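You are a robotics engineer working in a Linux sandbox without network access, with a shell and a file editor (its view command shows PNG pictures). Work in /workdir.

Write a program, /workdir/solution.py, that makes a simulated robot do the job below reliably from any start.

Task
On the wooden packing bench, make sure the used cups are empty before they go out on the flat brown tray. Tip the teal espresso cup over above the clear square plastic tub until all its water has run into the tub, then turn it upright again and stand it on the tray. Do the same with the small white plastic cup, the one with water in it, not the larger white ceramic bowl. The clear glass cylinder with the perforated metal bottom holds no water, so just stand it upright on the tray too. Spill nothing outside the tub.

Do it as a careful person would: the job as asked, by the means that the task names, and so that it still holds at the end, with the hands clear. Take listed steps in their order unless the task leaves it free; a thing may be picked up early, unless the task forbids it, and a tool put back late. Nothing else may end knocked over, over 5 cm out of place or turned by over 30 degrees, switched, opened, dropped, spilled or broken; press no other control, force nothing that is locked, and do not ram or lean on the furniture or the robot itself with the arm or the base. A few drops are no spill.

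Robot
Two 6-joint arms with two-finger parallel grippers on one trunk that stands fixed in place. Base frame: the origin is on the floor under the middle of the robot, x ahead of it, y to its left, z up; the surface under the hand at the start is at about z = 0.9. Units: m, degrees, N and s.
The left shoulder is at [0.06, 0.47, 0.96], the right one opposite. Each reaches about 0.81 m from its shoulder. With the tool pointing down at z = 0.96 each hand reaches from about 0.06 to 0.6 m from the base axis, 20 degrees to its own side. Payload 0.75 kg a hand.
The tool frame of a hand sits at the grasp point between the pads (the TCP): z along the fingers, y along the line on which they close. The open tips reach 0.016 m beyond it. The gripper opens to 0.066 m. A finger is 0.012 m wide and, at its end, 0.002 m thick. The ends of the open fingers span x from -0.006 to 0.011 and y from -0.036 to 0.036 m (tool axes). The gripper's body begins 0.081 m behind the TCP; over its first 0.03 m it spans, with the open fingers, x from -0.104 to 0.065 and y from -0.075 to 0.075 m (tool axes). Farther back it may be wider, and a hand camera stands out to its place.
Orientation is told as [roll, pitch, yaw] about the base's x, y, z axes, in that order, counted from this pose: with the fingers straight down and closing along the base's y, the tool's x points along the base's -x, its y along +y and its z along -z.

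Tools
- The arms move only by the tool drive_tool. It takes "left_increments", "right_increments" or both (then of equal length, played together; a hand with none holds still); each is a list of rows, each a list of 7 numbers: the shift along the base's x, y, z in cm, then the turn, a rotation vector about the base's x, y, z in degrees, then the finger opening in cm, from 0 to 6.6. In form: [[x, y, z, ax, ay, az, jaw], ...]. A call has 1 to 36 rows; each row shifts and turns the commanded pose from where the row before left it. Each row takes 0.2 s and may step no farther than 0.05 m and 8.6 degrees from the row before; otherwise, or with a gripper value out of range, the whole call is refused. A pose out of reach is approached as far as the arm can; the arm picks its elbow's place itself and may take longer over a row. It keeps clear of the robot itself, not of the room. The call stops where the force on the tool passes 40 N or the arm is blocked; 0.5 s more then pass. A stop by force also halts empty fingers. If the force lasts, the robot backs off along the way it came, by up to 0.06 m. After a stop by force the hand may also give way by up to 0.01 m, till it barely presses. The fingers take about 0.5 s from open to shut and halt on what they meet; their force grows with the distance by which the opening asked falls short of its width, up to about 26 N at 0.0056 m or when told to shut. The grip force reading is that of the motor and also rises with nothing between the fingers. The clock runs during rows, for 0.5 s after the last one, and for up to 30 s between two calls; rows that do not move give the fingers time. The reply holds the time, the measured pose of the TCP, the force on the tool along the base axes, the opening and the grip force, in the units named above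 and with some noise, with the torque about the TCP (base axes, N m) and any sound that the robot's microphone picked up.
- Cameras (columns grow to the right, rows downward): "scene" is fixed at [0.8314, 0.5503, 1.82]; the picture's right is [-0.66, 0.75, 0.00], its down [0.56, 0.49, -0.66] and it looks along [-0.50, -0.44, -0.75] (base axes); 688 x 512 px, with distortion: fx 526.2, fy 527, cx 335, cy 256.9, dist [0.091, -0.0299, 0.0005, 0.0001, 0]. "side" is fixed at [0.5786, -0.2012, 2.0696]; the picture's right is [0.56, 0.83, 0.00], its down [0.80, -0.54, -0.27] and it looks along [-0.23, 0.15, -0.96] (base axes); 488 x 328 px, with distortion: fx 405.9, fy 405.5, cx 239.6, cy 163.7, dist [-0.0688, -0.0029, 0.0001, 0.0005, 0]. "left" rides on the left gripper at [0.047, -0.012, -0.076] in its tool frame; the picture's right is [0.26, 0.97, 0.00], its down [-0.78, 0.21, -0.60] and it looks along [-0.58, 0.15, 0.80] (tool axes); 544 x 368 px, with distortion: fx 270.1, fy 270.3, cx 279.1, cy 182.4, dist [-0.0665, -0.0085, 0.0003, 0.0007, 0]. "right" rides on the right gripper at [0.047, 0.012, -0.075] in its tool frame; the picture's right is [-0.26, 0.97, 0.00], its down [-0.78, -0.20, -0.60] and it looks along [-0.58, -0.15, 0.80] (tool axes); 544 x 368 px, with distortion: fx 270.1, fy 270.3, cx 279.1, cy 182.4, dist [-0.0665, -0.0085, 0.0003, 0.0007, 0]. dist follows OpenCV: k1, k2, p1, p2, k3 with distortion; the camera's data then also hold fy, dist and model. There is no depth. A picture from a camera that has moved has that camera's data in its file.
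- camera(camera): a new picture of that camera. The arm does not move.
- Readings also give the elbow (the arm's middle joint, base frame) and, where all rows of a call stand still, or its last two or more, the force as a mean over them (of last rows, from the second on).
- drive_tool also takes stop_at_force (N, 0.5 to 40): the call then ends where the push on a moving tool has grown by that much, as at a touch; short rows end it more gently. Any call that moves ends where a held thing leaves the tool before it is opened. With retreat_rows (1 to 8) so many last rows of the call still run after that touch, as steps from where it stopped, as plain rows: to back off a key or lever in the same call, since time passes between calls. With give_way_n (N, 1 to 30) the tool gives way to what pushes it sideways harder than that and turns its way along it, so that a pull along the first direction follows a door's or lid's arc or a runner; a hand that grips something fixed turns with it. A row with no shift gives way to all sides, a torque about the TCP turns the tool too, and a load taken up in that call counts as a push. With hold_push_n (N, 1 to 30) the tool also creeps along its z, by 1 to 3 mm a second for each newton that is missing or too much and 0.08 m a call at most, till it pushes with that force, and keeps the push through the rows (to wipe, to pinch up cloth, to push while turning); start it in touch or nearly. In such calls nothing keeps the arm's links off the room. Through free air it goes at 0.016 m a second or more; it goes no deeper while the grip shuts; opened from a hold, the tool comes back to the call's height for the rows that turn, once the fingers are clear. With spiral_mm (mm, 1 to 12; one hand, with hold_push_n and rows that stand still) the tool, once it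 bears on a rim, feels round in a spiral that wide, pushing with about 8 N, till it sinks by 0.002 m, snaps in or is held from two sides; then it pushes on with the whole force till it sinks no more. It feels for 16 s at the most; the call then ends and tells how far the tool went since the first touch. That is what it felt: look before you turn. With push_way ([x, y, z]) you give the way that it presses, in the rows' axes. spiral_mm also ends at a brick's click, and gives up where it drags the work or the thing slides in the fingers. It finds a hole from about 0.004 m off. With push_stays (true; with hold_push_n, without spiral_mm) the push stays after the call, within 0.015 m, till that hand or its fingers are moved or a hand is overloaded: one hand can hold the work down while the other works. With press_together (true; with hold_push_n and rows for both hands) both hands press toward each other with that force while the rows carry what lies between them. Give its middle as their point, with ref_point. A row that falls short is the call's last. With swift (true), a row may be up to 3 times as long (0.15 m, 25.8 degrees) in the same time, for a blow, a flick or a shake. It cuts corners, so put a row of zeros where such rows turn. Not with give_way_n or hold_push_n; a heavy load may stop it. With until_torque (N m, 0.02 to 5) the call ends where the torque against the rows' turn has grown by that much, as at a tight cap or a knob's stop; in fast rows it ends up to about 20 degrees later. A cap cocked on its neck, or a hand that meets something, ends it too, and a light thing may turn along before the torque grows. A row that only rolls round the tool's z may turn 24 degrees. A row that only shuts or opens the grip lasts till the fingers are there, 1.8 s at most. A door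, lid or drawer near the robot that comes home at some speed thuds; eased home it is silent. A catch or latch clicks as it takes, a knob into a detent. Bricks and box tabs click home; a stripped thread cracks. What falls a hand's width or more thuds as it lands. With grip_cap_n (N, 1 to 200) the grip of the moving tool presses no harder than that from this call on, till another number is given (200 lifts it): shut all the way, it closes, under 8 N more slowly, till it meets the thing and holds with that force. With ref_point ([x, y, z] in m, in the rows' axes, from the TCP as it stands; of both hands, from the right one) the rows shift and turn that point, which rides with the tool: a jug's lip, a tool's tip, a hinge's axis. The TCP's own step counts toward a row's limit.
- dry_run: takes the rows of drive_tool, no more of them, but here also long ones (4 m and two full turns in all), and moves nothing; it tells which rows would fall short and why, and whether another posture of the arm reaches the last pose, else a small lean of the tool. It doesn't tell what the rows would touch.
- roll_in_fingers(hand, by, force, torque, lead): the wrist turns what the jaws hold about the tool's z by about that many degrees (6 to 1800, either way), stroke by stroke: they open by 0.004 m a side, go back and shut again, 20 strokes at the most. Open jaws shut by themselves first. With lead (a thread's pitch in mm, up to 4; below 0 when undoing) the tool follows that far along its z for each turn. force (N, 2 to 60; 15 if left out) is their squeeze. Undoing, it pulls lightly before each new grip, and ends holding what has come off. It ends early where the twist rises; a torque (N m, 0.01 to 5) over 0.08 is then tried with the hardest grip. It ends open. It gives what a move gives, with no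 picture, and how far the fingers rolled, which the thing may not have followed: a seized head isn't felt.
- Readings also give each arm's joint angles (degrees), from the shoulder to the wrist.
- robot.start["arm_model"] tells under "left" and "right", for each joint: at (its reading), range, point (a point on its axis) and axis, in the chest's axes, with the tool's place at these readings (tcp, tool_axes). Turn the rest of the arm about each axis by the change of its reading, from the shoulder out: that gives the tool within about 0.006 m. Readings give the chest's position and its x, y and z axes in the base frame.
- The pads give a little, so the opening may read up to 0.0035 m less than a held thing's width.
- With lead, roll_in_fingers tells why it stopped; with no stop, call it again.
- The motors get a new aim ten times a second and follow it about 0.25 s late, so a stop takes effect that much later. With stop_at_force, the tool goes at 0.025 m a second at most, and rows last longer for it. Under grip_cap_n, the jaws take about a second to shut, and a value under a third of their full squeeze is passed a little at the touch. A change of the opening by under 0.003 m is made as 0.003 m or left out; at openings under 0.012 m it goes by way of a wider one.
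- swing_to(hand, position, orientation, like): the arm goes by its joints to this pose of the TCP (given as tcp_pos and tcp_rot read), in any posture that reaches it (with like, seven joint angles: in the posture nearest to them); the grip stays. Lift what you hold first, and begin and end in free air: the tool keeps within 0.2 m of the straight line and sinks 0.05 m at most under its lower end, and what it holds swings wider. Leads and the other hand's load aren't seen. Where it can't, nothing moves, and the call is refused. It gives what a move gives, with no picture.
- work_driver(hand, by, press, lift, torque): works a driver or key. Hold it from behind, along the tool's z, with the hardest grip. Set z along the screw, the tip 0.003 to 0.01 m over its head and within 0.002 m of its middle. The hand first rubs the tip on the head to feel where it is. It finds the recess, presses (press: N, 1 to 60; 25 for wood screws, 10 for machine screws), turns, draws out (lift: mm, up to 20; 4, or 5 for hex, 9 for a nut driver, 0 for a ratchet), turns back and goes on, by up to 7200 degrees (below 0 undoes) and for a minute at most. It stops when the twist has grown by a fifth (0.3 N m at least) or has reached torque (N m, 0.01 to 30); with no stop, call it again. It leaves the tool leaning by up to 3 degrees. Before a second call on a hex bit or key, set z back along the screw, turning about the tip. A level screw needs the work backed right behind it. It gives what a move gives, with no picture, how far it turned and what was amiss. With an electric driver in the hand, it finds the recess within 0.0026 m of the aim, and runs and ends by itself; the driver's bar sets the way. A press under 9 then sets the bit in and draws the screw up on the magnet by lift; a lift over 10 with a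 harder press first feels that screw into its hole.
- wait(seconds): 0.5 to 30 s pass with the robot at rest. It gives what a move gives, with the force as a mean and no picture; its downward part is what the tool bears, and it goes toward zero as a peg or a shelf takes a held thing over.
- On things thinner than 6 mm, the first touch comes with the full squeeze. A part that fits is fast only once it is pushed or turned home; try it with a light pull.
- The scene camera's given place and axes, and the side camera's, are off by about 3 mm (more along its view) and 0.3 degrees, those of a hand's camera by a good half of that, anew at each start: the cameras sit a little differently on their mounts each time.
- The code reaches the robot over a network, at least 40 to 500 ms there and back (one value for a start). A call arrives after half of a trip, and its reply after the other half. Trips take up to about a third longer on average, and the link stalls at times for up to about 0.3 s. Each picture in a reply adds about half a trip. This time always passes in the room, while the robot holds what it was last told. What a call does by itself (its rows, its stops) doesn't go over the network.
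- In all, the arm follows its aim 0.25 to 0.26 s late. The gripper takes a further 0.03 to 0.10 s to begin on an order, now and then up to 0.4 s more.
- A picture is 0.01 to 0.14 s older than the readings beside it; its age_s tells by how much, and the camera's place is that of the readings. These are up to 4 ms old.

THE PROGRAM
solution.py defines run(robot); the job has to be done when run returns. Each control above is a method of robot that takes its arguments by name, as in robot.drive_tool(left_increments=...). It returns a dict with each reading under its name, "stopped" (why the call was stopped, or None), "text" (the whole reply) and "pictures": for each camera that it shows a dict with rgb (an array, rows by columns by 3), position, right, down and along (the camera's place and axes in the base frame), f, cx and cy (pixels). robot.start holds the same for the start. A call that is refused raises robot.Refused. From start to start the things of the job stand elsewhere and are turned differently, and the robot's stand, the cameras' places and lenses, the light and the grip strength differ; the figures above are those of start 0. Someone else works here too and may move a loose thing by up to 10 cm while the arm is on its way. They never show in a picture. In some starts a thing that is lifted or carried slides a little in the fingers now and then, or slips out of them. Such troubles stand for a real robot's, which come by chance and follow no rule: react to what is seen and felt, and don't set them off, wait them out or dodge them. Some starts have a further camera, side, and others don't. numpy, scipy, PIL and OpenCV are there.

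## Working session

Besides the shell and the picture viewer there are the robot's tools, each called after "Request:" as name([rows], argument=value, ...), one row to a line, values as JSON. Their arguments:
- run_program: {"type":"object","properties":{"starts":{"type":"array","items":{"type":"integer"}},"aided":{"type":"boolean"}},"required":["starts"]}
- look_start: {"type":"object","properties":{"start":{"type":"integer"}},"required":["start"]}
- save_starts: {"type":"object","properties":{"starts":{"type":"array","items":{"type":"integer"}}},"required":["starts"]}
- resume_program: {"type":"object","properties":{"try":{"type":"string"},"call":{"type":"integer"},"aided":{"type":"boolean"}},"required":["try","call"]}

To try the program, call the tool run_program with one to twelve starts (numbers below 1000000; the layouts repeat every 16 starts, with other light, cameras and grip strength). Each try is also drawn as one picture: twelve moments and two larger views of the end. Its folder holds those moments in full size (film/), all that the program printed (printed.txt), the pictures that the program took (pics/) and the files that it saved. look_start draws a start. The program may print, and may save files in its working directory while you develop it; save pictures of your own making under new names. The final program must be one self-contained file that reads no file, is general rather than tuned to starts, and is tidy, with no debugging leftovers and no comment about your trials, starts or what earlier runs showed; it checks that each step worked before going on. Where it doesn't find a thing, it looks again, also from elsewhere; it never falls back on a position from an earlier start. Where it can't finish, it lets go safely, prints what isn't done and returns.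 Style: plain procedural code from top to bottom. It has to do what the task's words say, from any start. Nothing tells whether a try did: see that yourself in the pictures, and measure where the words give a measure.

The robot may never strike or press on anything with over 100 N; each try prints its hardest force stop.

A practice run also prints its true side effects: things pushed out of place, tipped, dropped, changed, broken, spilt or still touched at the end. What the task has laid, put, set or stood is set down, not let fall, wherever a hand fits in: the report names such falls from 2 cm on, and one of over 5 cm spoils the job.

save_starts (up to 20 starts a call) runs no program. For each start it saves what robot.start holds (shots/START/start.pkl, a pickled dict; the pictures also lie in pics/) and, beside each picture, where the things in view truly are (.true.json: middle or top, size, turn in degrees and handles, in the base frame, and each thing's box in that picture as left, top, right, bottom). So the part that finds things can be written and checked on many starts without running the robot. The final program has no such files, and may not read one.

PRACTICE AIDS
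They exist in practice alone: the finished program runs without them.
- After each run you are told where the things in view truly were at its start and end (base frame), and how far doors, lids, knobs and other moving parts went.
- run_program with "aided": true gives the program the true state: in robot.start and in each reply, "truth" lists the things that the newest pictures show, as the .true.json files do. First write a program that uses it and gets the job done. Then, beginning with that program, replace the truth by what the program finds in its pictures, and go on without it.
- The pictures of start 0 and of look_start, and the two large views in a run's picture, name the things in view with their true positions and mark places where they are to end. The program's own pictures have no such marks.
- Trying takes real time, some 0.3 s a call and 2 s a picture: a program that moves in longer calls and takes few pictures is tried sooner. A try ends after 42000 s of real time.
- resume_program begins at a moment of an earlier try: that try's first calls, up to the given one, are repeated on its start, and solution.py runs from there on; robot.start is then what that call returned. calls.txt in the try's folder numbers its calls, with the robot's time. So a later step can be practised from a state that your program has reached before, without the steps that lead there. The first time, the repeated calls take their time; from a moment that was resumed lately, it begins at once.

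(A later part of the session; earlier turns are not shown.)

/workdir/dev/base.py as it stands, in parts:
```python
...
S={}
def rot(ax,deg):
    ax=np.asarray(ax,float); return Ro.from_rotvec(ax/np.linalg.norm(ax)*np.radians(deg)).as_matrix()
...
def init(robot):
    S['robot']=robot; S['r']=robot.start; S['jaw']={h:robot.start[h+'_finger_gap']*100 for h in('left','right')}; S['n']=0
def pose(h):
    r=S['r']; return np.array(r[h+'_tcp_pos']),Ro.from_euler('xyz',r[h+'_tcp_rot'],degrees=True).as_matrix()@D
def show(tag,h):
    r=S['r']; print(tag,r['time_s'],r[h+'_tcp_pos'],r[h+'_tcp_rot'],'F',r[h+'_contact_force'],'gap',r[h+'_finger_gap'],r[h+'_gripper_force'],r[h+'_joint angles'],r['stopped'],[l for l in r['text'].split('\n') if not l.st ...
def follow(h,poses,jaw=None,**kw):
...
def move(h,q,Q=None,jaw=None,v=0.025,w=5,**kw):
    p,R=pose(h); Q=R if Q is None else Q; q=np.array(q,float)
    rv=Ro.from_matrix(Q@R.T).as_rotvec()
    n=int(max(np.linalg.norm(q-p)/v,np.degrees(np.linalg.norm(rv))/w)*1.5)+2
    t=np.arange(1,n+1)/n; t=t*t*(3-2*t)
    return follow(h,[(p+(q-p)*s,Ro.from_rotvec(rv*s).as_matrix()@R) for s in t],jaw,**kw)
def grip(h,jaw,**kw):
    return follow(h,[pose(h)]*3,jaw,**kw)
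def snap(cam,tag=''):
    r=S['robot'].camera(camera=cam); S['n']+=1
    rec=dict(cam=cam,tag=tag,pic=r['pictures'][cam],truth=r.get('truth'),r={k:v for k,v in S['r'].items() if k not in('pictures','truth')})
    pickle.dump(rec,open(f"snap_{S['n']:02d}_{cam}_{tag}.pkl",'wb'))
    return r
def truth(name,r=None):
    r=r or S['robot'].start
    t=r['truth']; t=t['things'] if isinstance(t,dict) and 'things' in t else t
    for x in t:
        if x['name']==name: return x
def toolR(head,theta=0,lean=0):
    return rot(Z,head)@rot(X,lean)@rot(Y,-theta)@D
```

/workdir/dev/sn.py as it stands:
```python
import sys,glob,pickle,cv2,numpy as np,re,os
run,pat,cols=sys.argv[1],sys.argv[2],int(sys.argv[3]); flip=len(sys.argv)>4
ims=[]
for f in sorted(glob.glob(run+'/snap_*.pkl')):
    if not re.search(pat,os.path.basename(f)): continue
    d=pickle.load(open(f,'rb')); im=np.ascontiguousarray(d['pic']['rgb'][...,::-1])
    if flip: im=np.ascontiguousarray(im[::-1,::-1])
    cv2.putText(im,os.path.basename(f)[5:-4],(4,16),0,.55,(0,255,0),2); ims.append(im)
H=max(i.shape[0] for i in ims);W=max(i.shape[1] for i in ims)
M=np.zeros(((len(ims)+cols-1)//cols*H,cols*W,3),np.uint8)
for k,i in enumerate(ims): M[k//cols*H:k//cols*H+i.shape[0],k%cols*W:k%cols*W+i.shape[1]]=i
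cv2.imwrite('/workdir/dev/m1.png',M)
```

View /workdir/dev/m1.png

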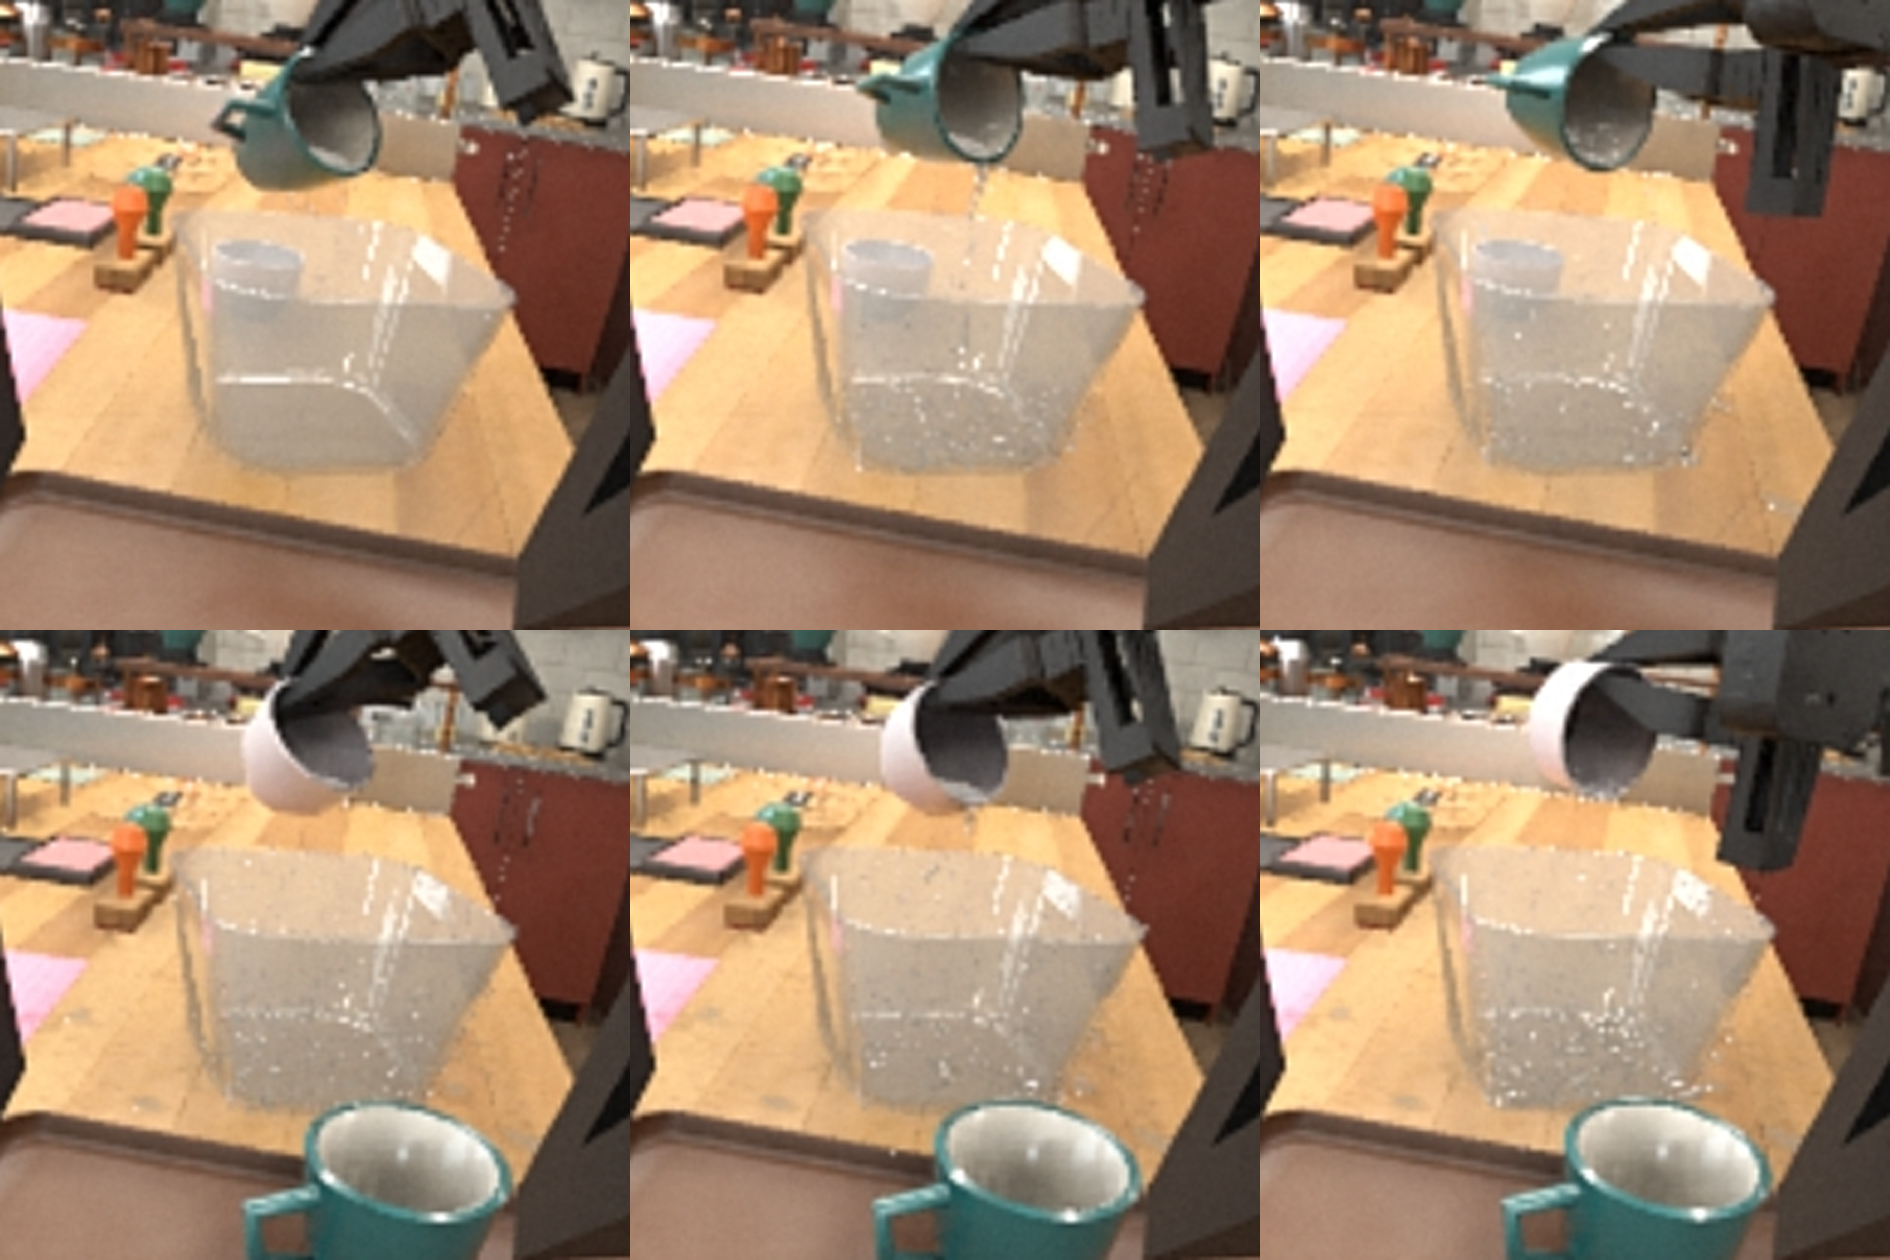

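View /workdir/dev/m2.png

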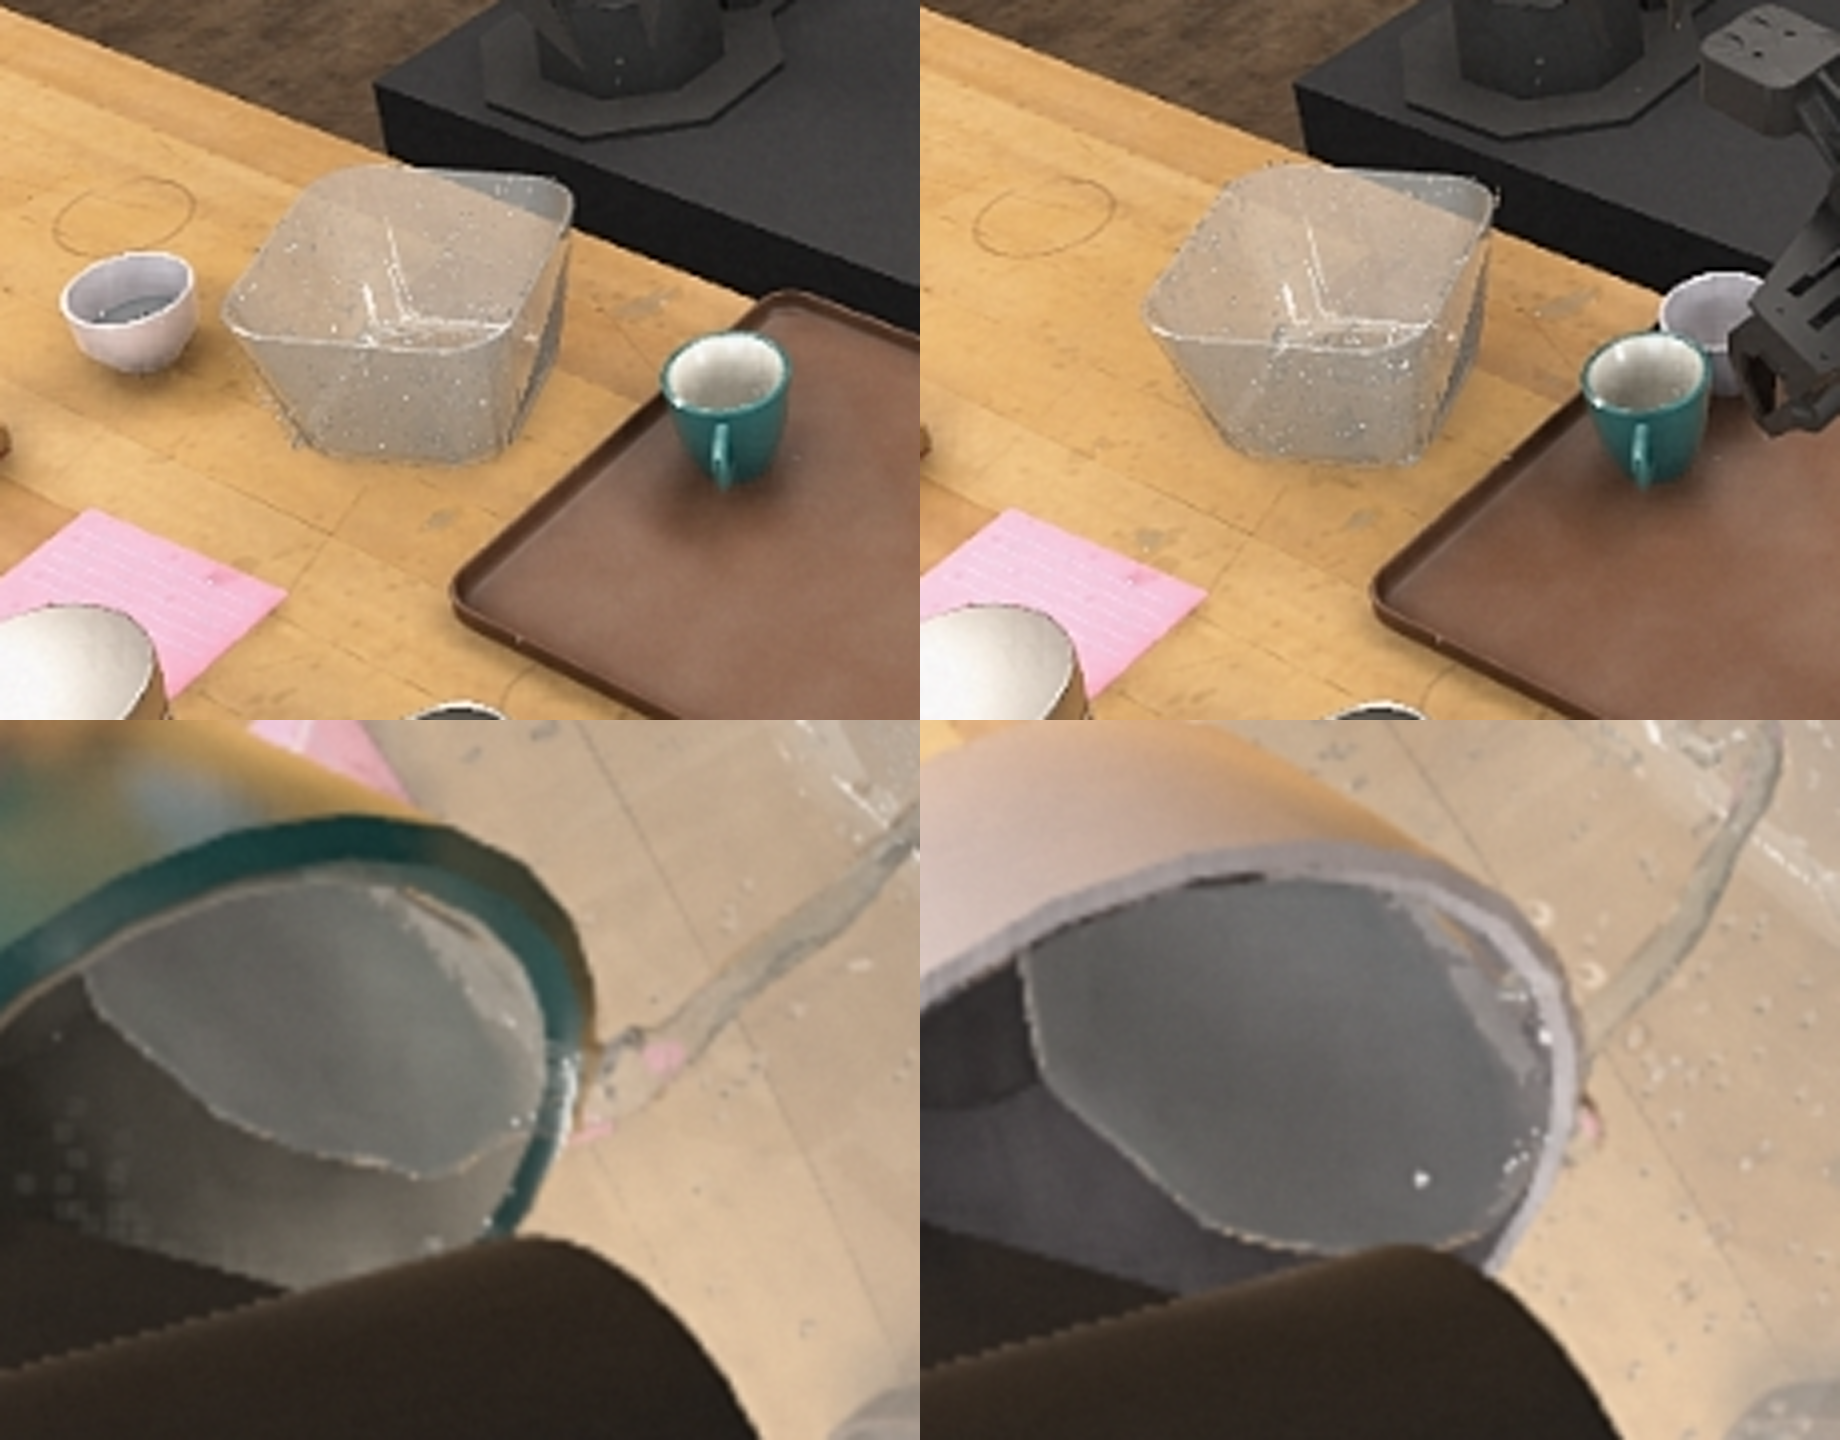

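```bash
cd /workdir; cat > dev/e3.py <<'E'
def run(robot):
    init(robot)
    t=truth('espresso cup'); c=np.array(t['centre'])-0.0135*rot(Z,t['yaw'])@X; c[2]=0.956
    w=np.array(truth('powder measure')['centre']); w[2]=0.945
    tub=np.array(truth('food tub')['centre']); tub[2]=0.995
    tray=np.array(truth('serving tray')['centre']); tray[2]=0.904
    move('left',[tub[0]-0.14,tub[1]+0.33,1.12],toolR(-65,25),jaw=6.6); show('obs','left')
    snap('left','before');snap('scene','before')
    for nm,o,rad,lean,hgt,spot in (('esp',c,0.028,8,0.056,[.05,-.12,0]),('white',w,0.031,0,0.045,[-.05,-.12,0])):
        th=20; sg=1
        R=toolR(0,th,sg*lean)   # cup on +y side
        g=o+[0,-sg*rad,-0.002]
        move('right',g-0.08*R[:,2],R,jaw=3)
        move('right',g,R,v=0.01); move('right',g,R)
        grip('right',0); show('shut','right')
        p0,R0=pose('right'); rimT=R0.T@(o-p0); CT=R0.T   # cup frame in tool
        move('right',g+[0,0,0.13],R,v=0.015)
        head=15; n=rot(Z,113)@X
        def at(phi,lipz,out):
            C=rot(Z,head)@rot(X,-sg*phi)
            lip=tub+[0,0,lipz]+n*out
            Rt=C@CT.T
            return lip-C@(Y*sg*0.03)-Rt@rimT,Rt
        OUT=0.03; LOW=-0.02
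        move('right',*at(0,0.075,OUT),v=0.015,w=3); show('over','right')
        move('right',*at(0,0.075,OUT))
        follow('right',[at(f,np.interp(f,[0,10,40],[0.075,0.06,LOW]),OUT) for f in np.arange(2,40.1,2)]); move('right',*at(40,LOW,OUT))
        show('low','right'); snap('left',nm+'40'); snap('right',nm+'40')
        follow('right',[at(f,LOW,OUT) for f in np.arange(41.5,92.1,1.5)])
        show('90','right'); snap('left',nm+'90'); snap('right',nm+'90'); snap('scene',nm+'90')
        S['r']=robot.wait(seconds=2)
        move('right',*at(92,0.05,OUT),v=0.01)
        follow('right',[at(f,np.interp(f,[92,115],[0.05,0.07]),np.interp(f,[92,115],[OUT,0])) for f in np.arange(94,116.1,2)])
        S['r']=robot.wait(seconds=2); snap('right',nm+'end'); snap('left',nm+'end')
        follow('right',[at(f,0.075,0.0) for f in np.arange(110,-.1,-5)]); show('back','right'); snap('right',nm+'back')
        s=tray+spot+[0,0,hgt]; al=np.degrees(np.arctan2(s[1]+.47,s[0]-.06)); Rt=rot(Z,al)@CT.T
        q=s-Rt@rimT
        snap('left',nm+'after');snap('scene',nm+'after')
        if nm=='white': break
        move('right',q+[0,0,0.11],Rt); move('right',q+[0,0,0.02],Rt); show('above','right')
        move('right',q+[0,0,-0.01],Rt,v=0.003,stop_at_force=5); show('down','right')
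        grip('right',3); show('open','right')
        move('right',q-0.05*Rt[:,2],Rt); move('right',q+[0,0,0.13]-0.05*Rt[:,2],Rt)
        move('right',[0.4,-0.45,1.1],toolR(0))
E
cat dev/base.py dev/e3.py > solution.py
```

```text
(no output)
```

Request:
run_program(starts=[2], aided=true)

```text
start 2: the program ran to its end; ended at 120 s after 60 calls; force stops 0; side effects: scoop cup is still touched; picture: runs/006_start2/film.png
truly, at the start (base frame, m): espresso cup middle [0.391, -0.442, 0.928], turned -6.0 degrees; food tub middle [0.449, -0.272, 0.947], turned -67.0 degrees; serving tray middle [0.43, 0.02, 0.908], turned 90.0 degrees; powder measure middle [0.5, -0.427, 0.923], turned -168.0 degrees; grounds cylinder middle [0.511, 0.283, 0.942], turned 1.0 degrees; decaf stamp middle [0.6, -0.45, 0.935], turned -90.0 degrees; passed stamp middle [0.6, -0.525, 0.935], turned -90.0 degrees; bench brush middle [0.6, 0.37, 0.907], turned -82.0 degrees; cupping bowl middle [0.63, 0.56, 0.931], turned -90.0 degrees; cupping bowl middle [0.63, 0.665, 0.931], turned -90.0 degrees
truly, at the end (base frame, m): espresso cup middle [0.486, -0.094, 0.932], turned 37.0 degrees; food tub middle [0.452, -0.284, 0.947], turned -73.0 degrees; serving tray middle [0.43, 0.02, 0.908], turned 90.0 degrees; powder measure middle [0.456, -0.307, 1.036], turned -150.0 degrees; grounds cylinder middle [0.511, 0.283, 0.942], turned 1.0 degrees; decaf stamp middle [0.6, -0.45, 0.935], turned -90.0 degrees; index card middle [0.63, -0.29, 0.901], turned -87.0 degrees; passed stamp middle [0.6, -0.525, 0.935], turned -90.0 degrees; index card middle [0.74, -0.29, 0.901], turned -84.0 degrees; caddy tin middle [0.74, -0.17, 0.96], turned -90.0 degrees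; ink pad middle [0.72, -0.57, 0.908], turned -90.0 degrees; dosing cup middle [0.66, -0.05, 0.933], turned -90.0 degrees; probe thermometer middle [0.599, 0.143, 0.909], turned -100.0 degrees
truly, parts that move: kitchen scale tare button slides from 0 (shut) to 2 (open) mm: -0 at the start, -0 to -0 on the way, -0 at the end
obs 5.8 [0.308, 0.0612, 1.1157] [-0.3, -24.4, -64.4] F [-8.3, 13.6, -8.9] gap 0.066 0.0 [57.5, 7.9, 0.0, 72.7, 3.2, 75.2, -7.2] None []
shut 14.1 [0.3749, -0.4681, 0.9511] [8.8, -19.1, -3.0] F [-6.4, -0.2, 0.2] gap 0.0036 33.1 [-5.8, -15.2, 0.0, 130.4, 13.3, 47.0, -11.9] None []
over 22.0 [0.4461, -0.3029, 1.0724] [8.7, -20.4, 11.8] F [-11.8, -5.6, -9.0] gap 0.0034 33.3 [20.8, -2.3, 0.0, 93.1, 6.0, 67.8, 6.2] None []
low 28.6 [0.4466, -0.2912, 1.0065] [-33.3, -15.8, 25.5] F [1.3, -0.3, 3.5] gap 0.0034 32.7 [40.9, 9.0, 0.0, 96.4, -38.0, 73.5, 30.9] None []
90 36.2 [0.4349, -0.2513, 1.0292] [-83.4, -1.8, 34.6] F [-8.7, -13.6, -0.5] gap 0.0034 33.1 [55.6, 29.1, 0.0, 88.9, -73.9, 104.9, 33.2] None []
back 53.0 [0.4634, -0.3297, 1.0542] [7.5, -16.4, 11.8] F [17.3, 4.6, 4.6] gap 0.0034 33.3 [16.3, 1.8, 0.0, 90.8, 6.6, 70.7, 2.0] None []
above 58.6 [0.4957, -0.1208, 0.9816] [8.8, -19.4, 38.5] F [1.7, 0.8, 5.6] gap 0.0034 32.6 [35.2, 28.3, 0.0, 67.0, 10.8, 66.2, -7.6] None []
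down 62.4 [0.4941, -0.1226, 0.9525] [9.0, -19.1, 38.6] F [-10.0, -7.4, -3.5] gap 0.0034 33.3 [35.0, 28.9, 0.0, 71.6, 11.5, 61.4, -9.0] stopped in row 16 (right hand): the force on the tool changed by as much as was asked; the commanded pose now lies on the row's line, as far along as the tool got ["stopped in row 16 (right hand): the force on the tool changed by as much as was asked; the commanded pose now lies on the row's line, as far along as the tool got"]
open 63.8 [0.4932, -0.1234, 0.9571] [8.9, -18.5, 38.7] F [-16.1, -11.0, -4.0] gap 0.0304 0.1 [35.1, 28.9, 0.0, 70.5, 11.2, 63.1, -8.7] None []
shut 80.6 [0.4987, -0.4589, 0.9409] [-0.4, -20.1, 0.2] F [-8.5, -0.1, 0.4] gap 0.0026 33.3 [1.8, 7.1, 0.0, 106.8, -1.3, 46.0, 2.4] None []
over 88.3 [0.4526, -0.3057, 1.0688] [-0.6, -20.2, 15.1] F [2.3, 0.0, -6.6] gap 0.0026 33.4 [24.5, -0.3, 0.0, 91.1, -4.1, 69.5, 10.3] None []
low 95.2 [0.4483, -0.2938, 1.0101] [-42.5, -14.6, 29.2] F [-6.8, -5.8, 0.4] gap 0.0026 32.6 [43.6, 10.7, 0.0, 96.9, -46.0, 76.8, 32.9] None []
90 102.7 [0.4376, -0.2495, 1.0336] [-91.4, 0.6, 35.3] F [-7.9, -14.0, 1.1] gap 0.0026 33.2 [55.6, 31.6, 0.0, 89.5, -80.3, 108.1, 31.8] None []
back 119.5 [0.4655, -0.3322, 1.0552] [-1.2, -17.7, 15.0] F [15.3, 6.8, 4.6] gap 0.0023 33.1 [20.0, 1.7, 0.0, 90.7, -2.8, 70.1, 5.7] None []
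```

```bash
cd /workdir; for r in 003_start0 004_start2 005_start2 006_start2; do ls -l --time-style=full-iso runs/$r runs/$r/pics | awk '{print $7,$9}' | grep -v json | sort | sed -n '1,4p;$p'; echo; done; ls -l --time-style=full-iso dev/e*.py; cat runs/006_start2/calls.txt | tr '\n' ';'; python3 dev/sn.py runs/006_start2 'left_' 4 f; cp dev/m1.png dev/m2.png;  python3 dev/sn.py runs/006_start2 'right_' 4
```

```text
 
 
 
 
01:14:56.559904339 film

 
 
 
 
01:20:27.179916423 film

 
 
 
 
02:11:30.332028379 film

 
 
 
 
02:54:07.568121844 film

-rw-r--r-- 1 agent agent 1170 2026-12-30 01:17:43.651013345 +0000 dev/e1.py
-rw-r--r-- 1 agent agent 2650 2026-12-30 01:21:39.541121134 +0000 dev/e2.py
-rw-r--r-- 1 agent agent 2625 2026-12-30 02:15:13.896036550 +0000 dev/e3.py
1 5.8 s drive_tool;2 5.9 s camera;3 6.0 s camera;4 8.6 s drive_tool;5 11.7 s drive_tool;6 12.7 s drive_tool;7 14.1 s drive_tool;8 17.7 s drive_tool;9 22.0 s drive_tool;10 23.0 s drive_tool;11 27.6 s drive_tool;12 28.6 s drive_tool;13 28.7 s camera;14 28.8 s camera;15 36.2 s drive_tool;16 36.3 s camera;17 36.4 s camera;18 36.5 s camera;19 39.1 s wait;20 42.1 s drive_tool;21 45.0 s drive_tool;22 47.6 s wait;23 47.6 s camera;24 47.8 s camera;25 53.0 s drive_tool;26 53.0 s camera;27 53.1 s camera;28 53.2 s camera;29 56.6 s drive_tool;30 58.6 s drive_tool;31 62.4 s drive_tool;32 63.8 s drive_tool;33 65.2 s drive_tool;34 67.9 s drive_tool;35 72.7 s drive_tool;36 74.9 s drive_tool;37 78.2 s drive_tool;38 79.2 s drive_tool;39 80.6 s drive_tool;40 84.2 s drive_tool;41 88.3 s drive_tool;42 89.3 s drive_tool;43 94.1 s drive_tool;44 95.2 s drive_tool;45 95.2 s camera;46 95.3 s camera;47 102.7 s drive_tool;48 102.8 s camera;49 102.9 s camera;50 103.0 s camera;51 105.6 s wait;52 108.5 s drive_tool;53 111.5 s drive_tool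;54 114.1 s wait;55 114.1 s camera;56 114.2 s camera;57 119.5 s drive_tool;58 119.5 s camera;59 119.6 s camera;60 119.7 s camera;
```

View /workdir/dev/m2.png

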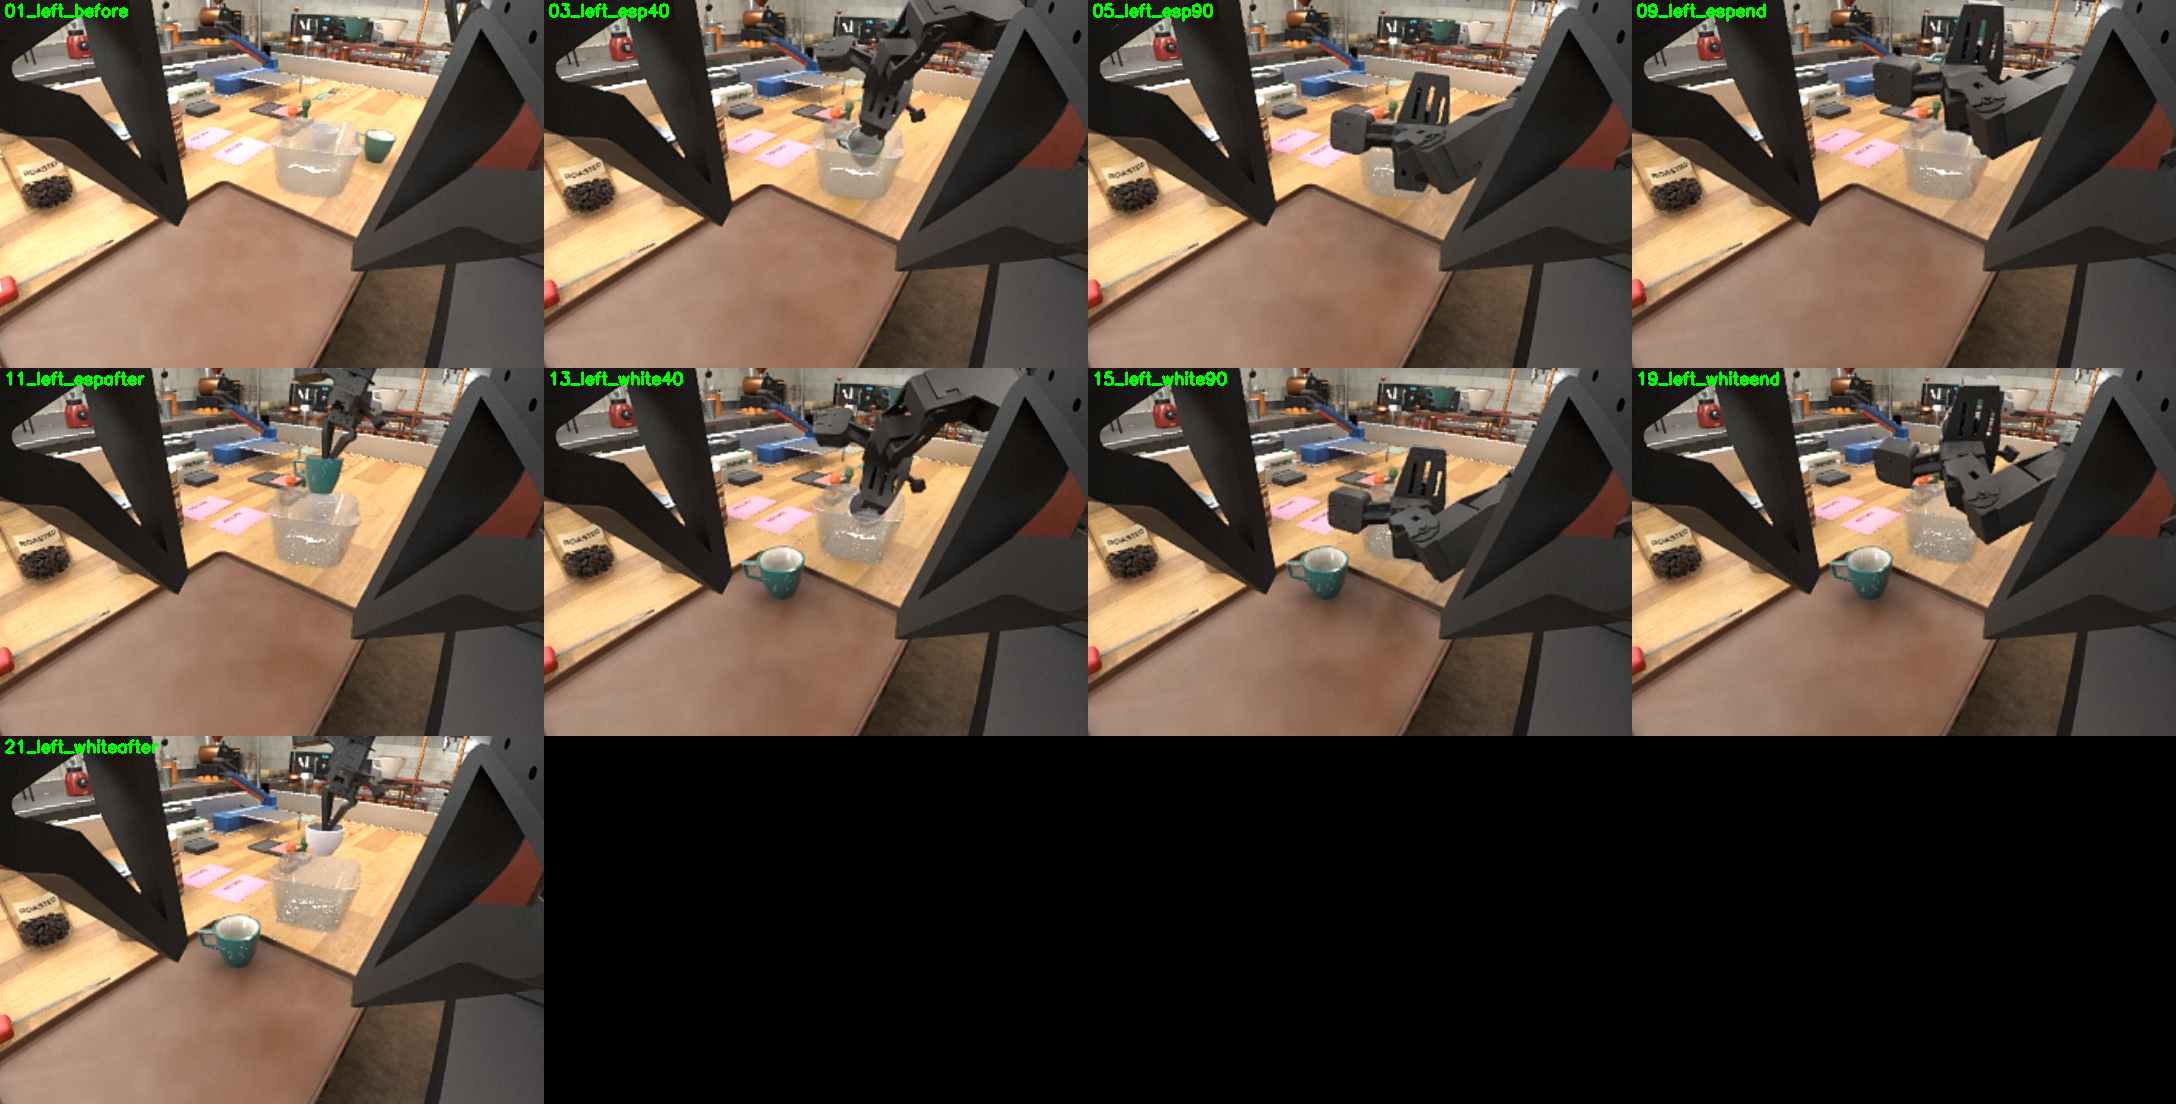

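```bash
cd /workdir/dev; cat > t3.py <<'E'
import pickle,cv2,numpy as np,glob
def g(n): return pickle.load(open(glob.glob(f'../runs/006_start2/snap_{n:02d}_*')[0],'rb'))['pic']['rgb'][...,::-1]
t=[cv2.resize(g(n)[200:400,70:300],None,fx=4,fy=4,interpolation=cv2.INTER_CUBIC) for n in (2,7,12,22)]
cv2.imwrite('m2.png',np.vstack([np.hstack(t[:2]),np.hstack(t[2:])]))
E
python3 t3.py
```

```text
(no output)
```

View /workdir/dev/m2.png

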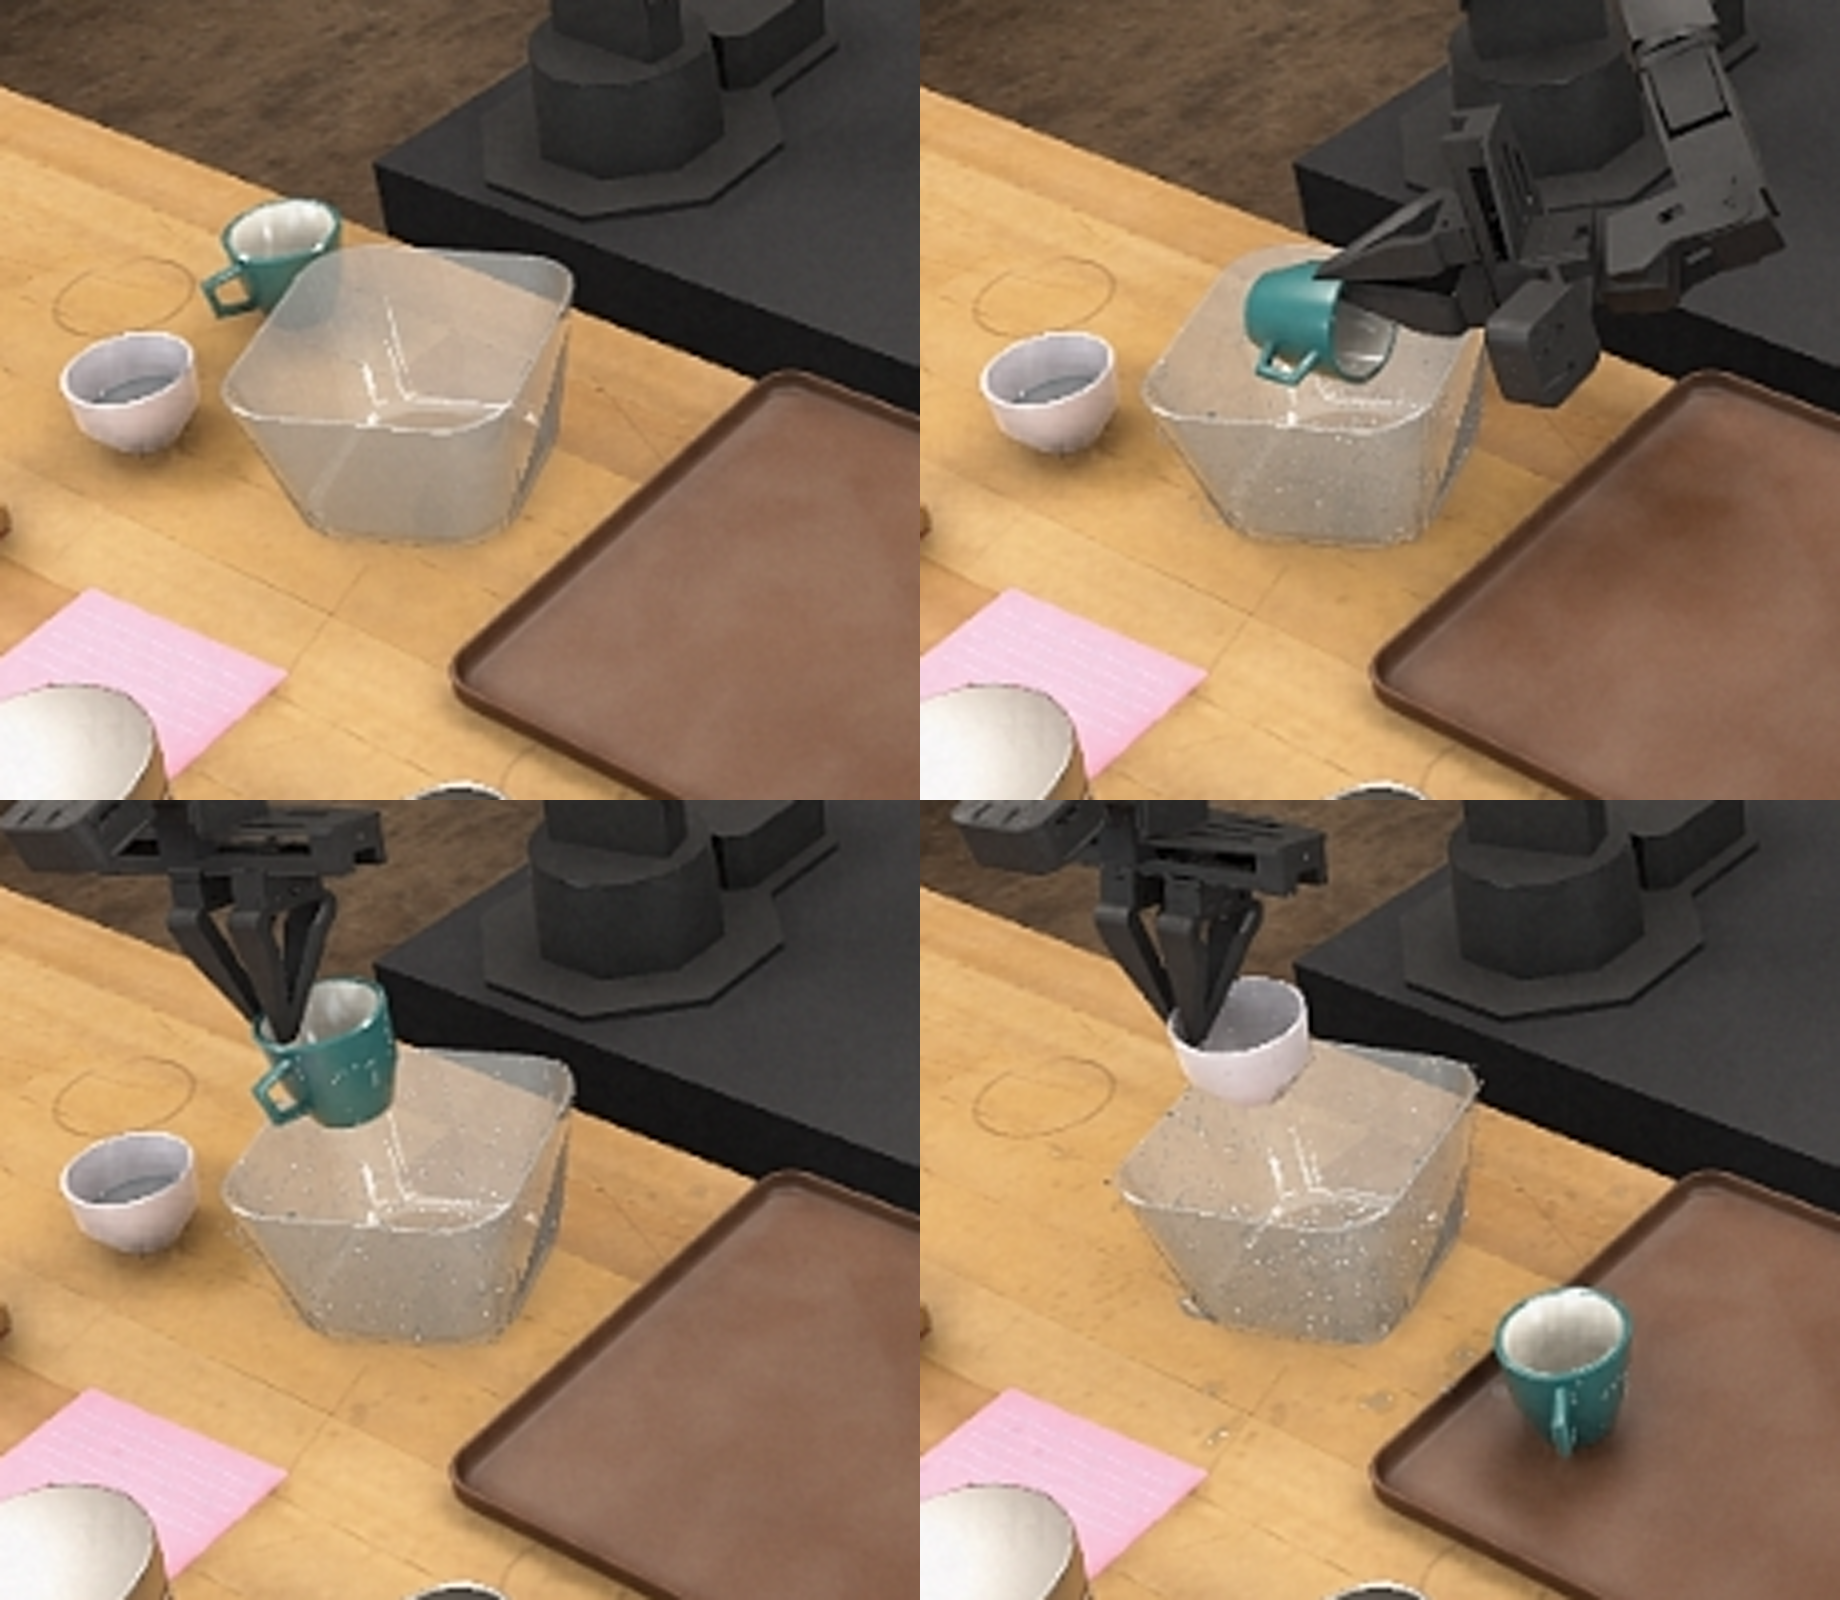

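View /workdir/dev/m1.png

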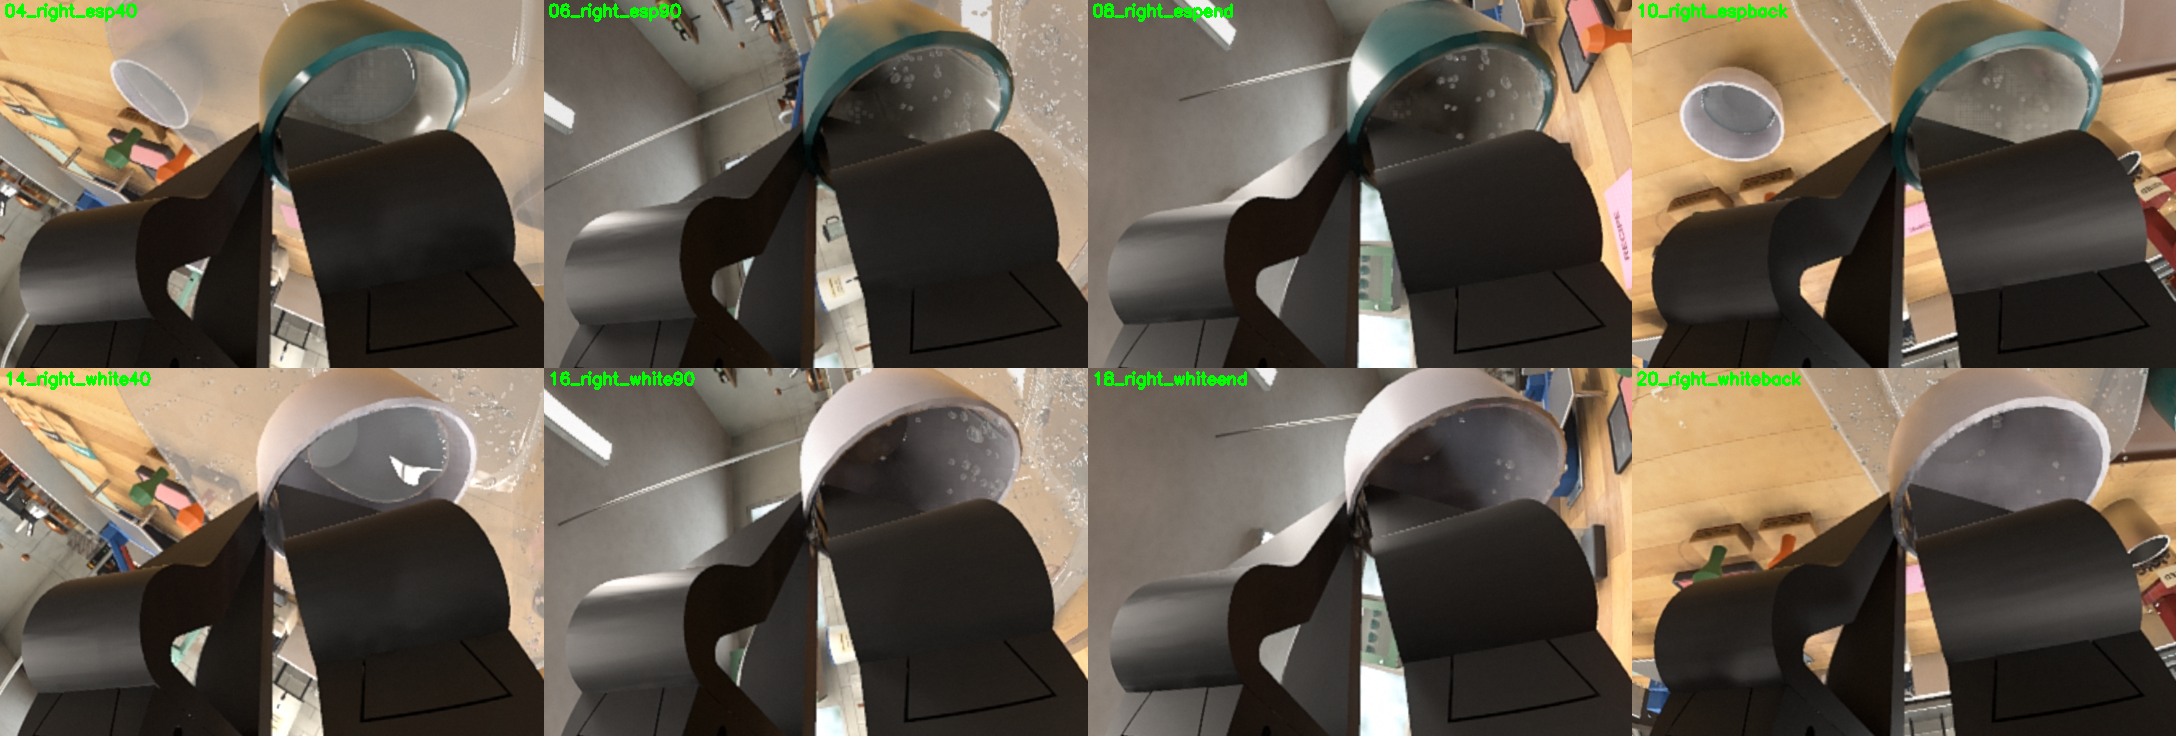

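```bash
cd /workdir/dev; ls ../runs/006_start2/film ../runs/005_start2/film; cat > t4.py <<'E'
import cv2,numpy as np,glob,sys
fs=sorted(glob.glob(sys.argv[1]+'/film/*.png'))
ims=[cv2.imread(f) for f in fs]; print(ims[0].shape)
ref=cv2.GaussianBlur(ims[0].astype(np.float32),(0,0),.7)
t=[]
for f,i in zip(fs,ims):
    d=cv2.GaussianBlur(i.astype(np.float32),(0,0),.7)-ref
    d=d-cv2.GaussianBlur(d,(0,0),6)
    v=np.clip(128+d*8,0,255).astype(np.uint8)[220:420,50:300]
    v=cv2.resize(v,None,fx=2,fy=2); cv2.putText(v,f.split('/')[-1],(4,16),0,.6,(0,0,255),2); t.append(v)
cv2.imwrite('m1.png',np.vstack([np.hstack(t[i:i+4]) for i in (0,4,8)]))
E
python3 t4.py ../runs/006_start2; cp m1.png m2.png; python3 t4.py ../runs/005_start2
```

```text
../runs/005_start2/film:
00_0s.png
01_19s.png
02_24s.png
03_42s.png
04_52s.png
05_63s.png
06_81s.png
07_93s.png
08_104s.png
09_116s.png
10_132s.png
11_145s.png

../runs/006_start2/film:
00_0s.png
01_6s.png
02_23s.png
03_36s.png
04_42s.png
05_53s.png
06_64s.png
07_78s.png
08_89s.png
09_103s.png
10_119s.png
11_120s.png
(400, 640, 3)
(400, 640, 3)
```

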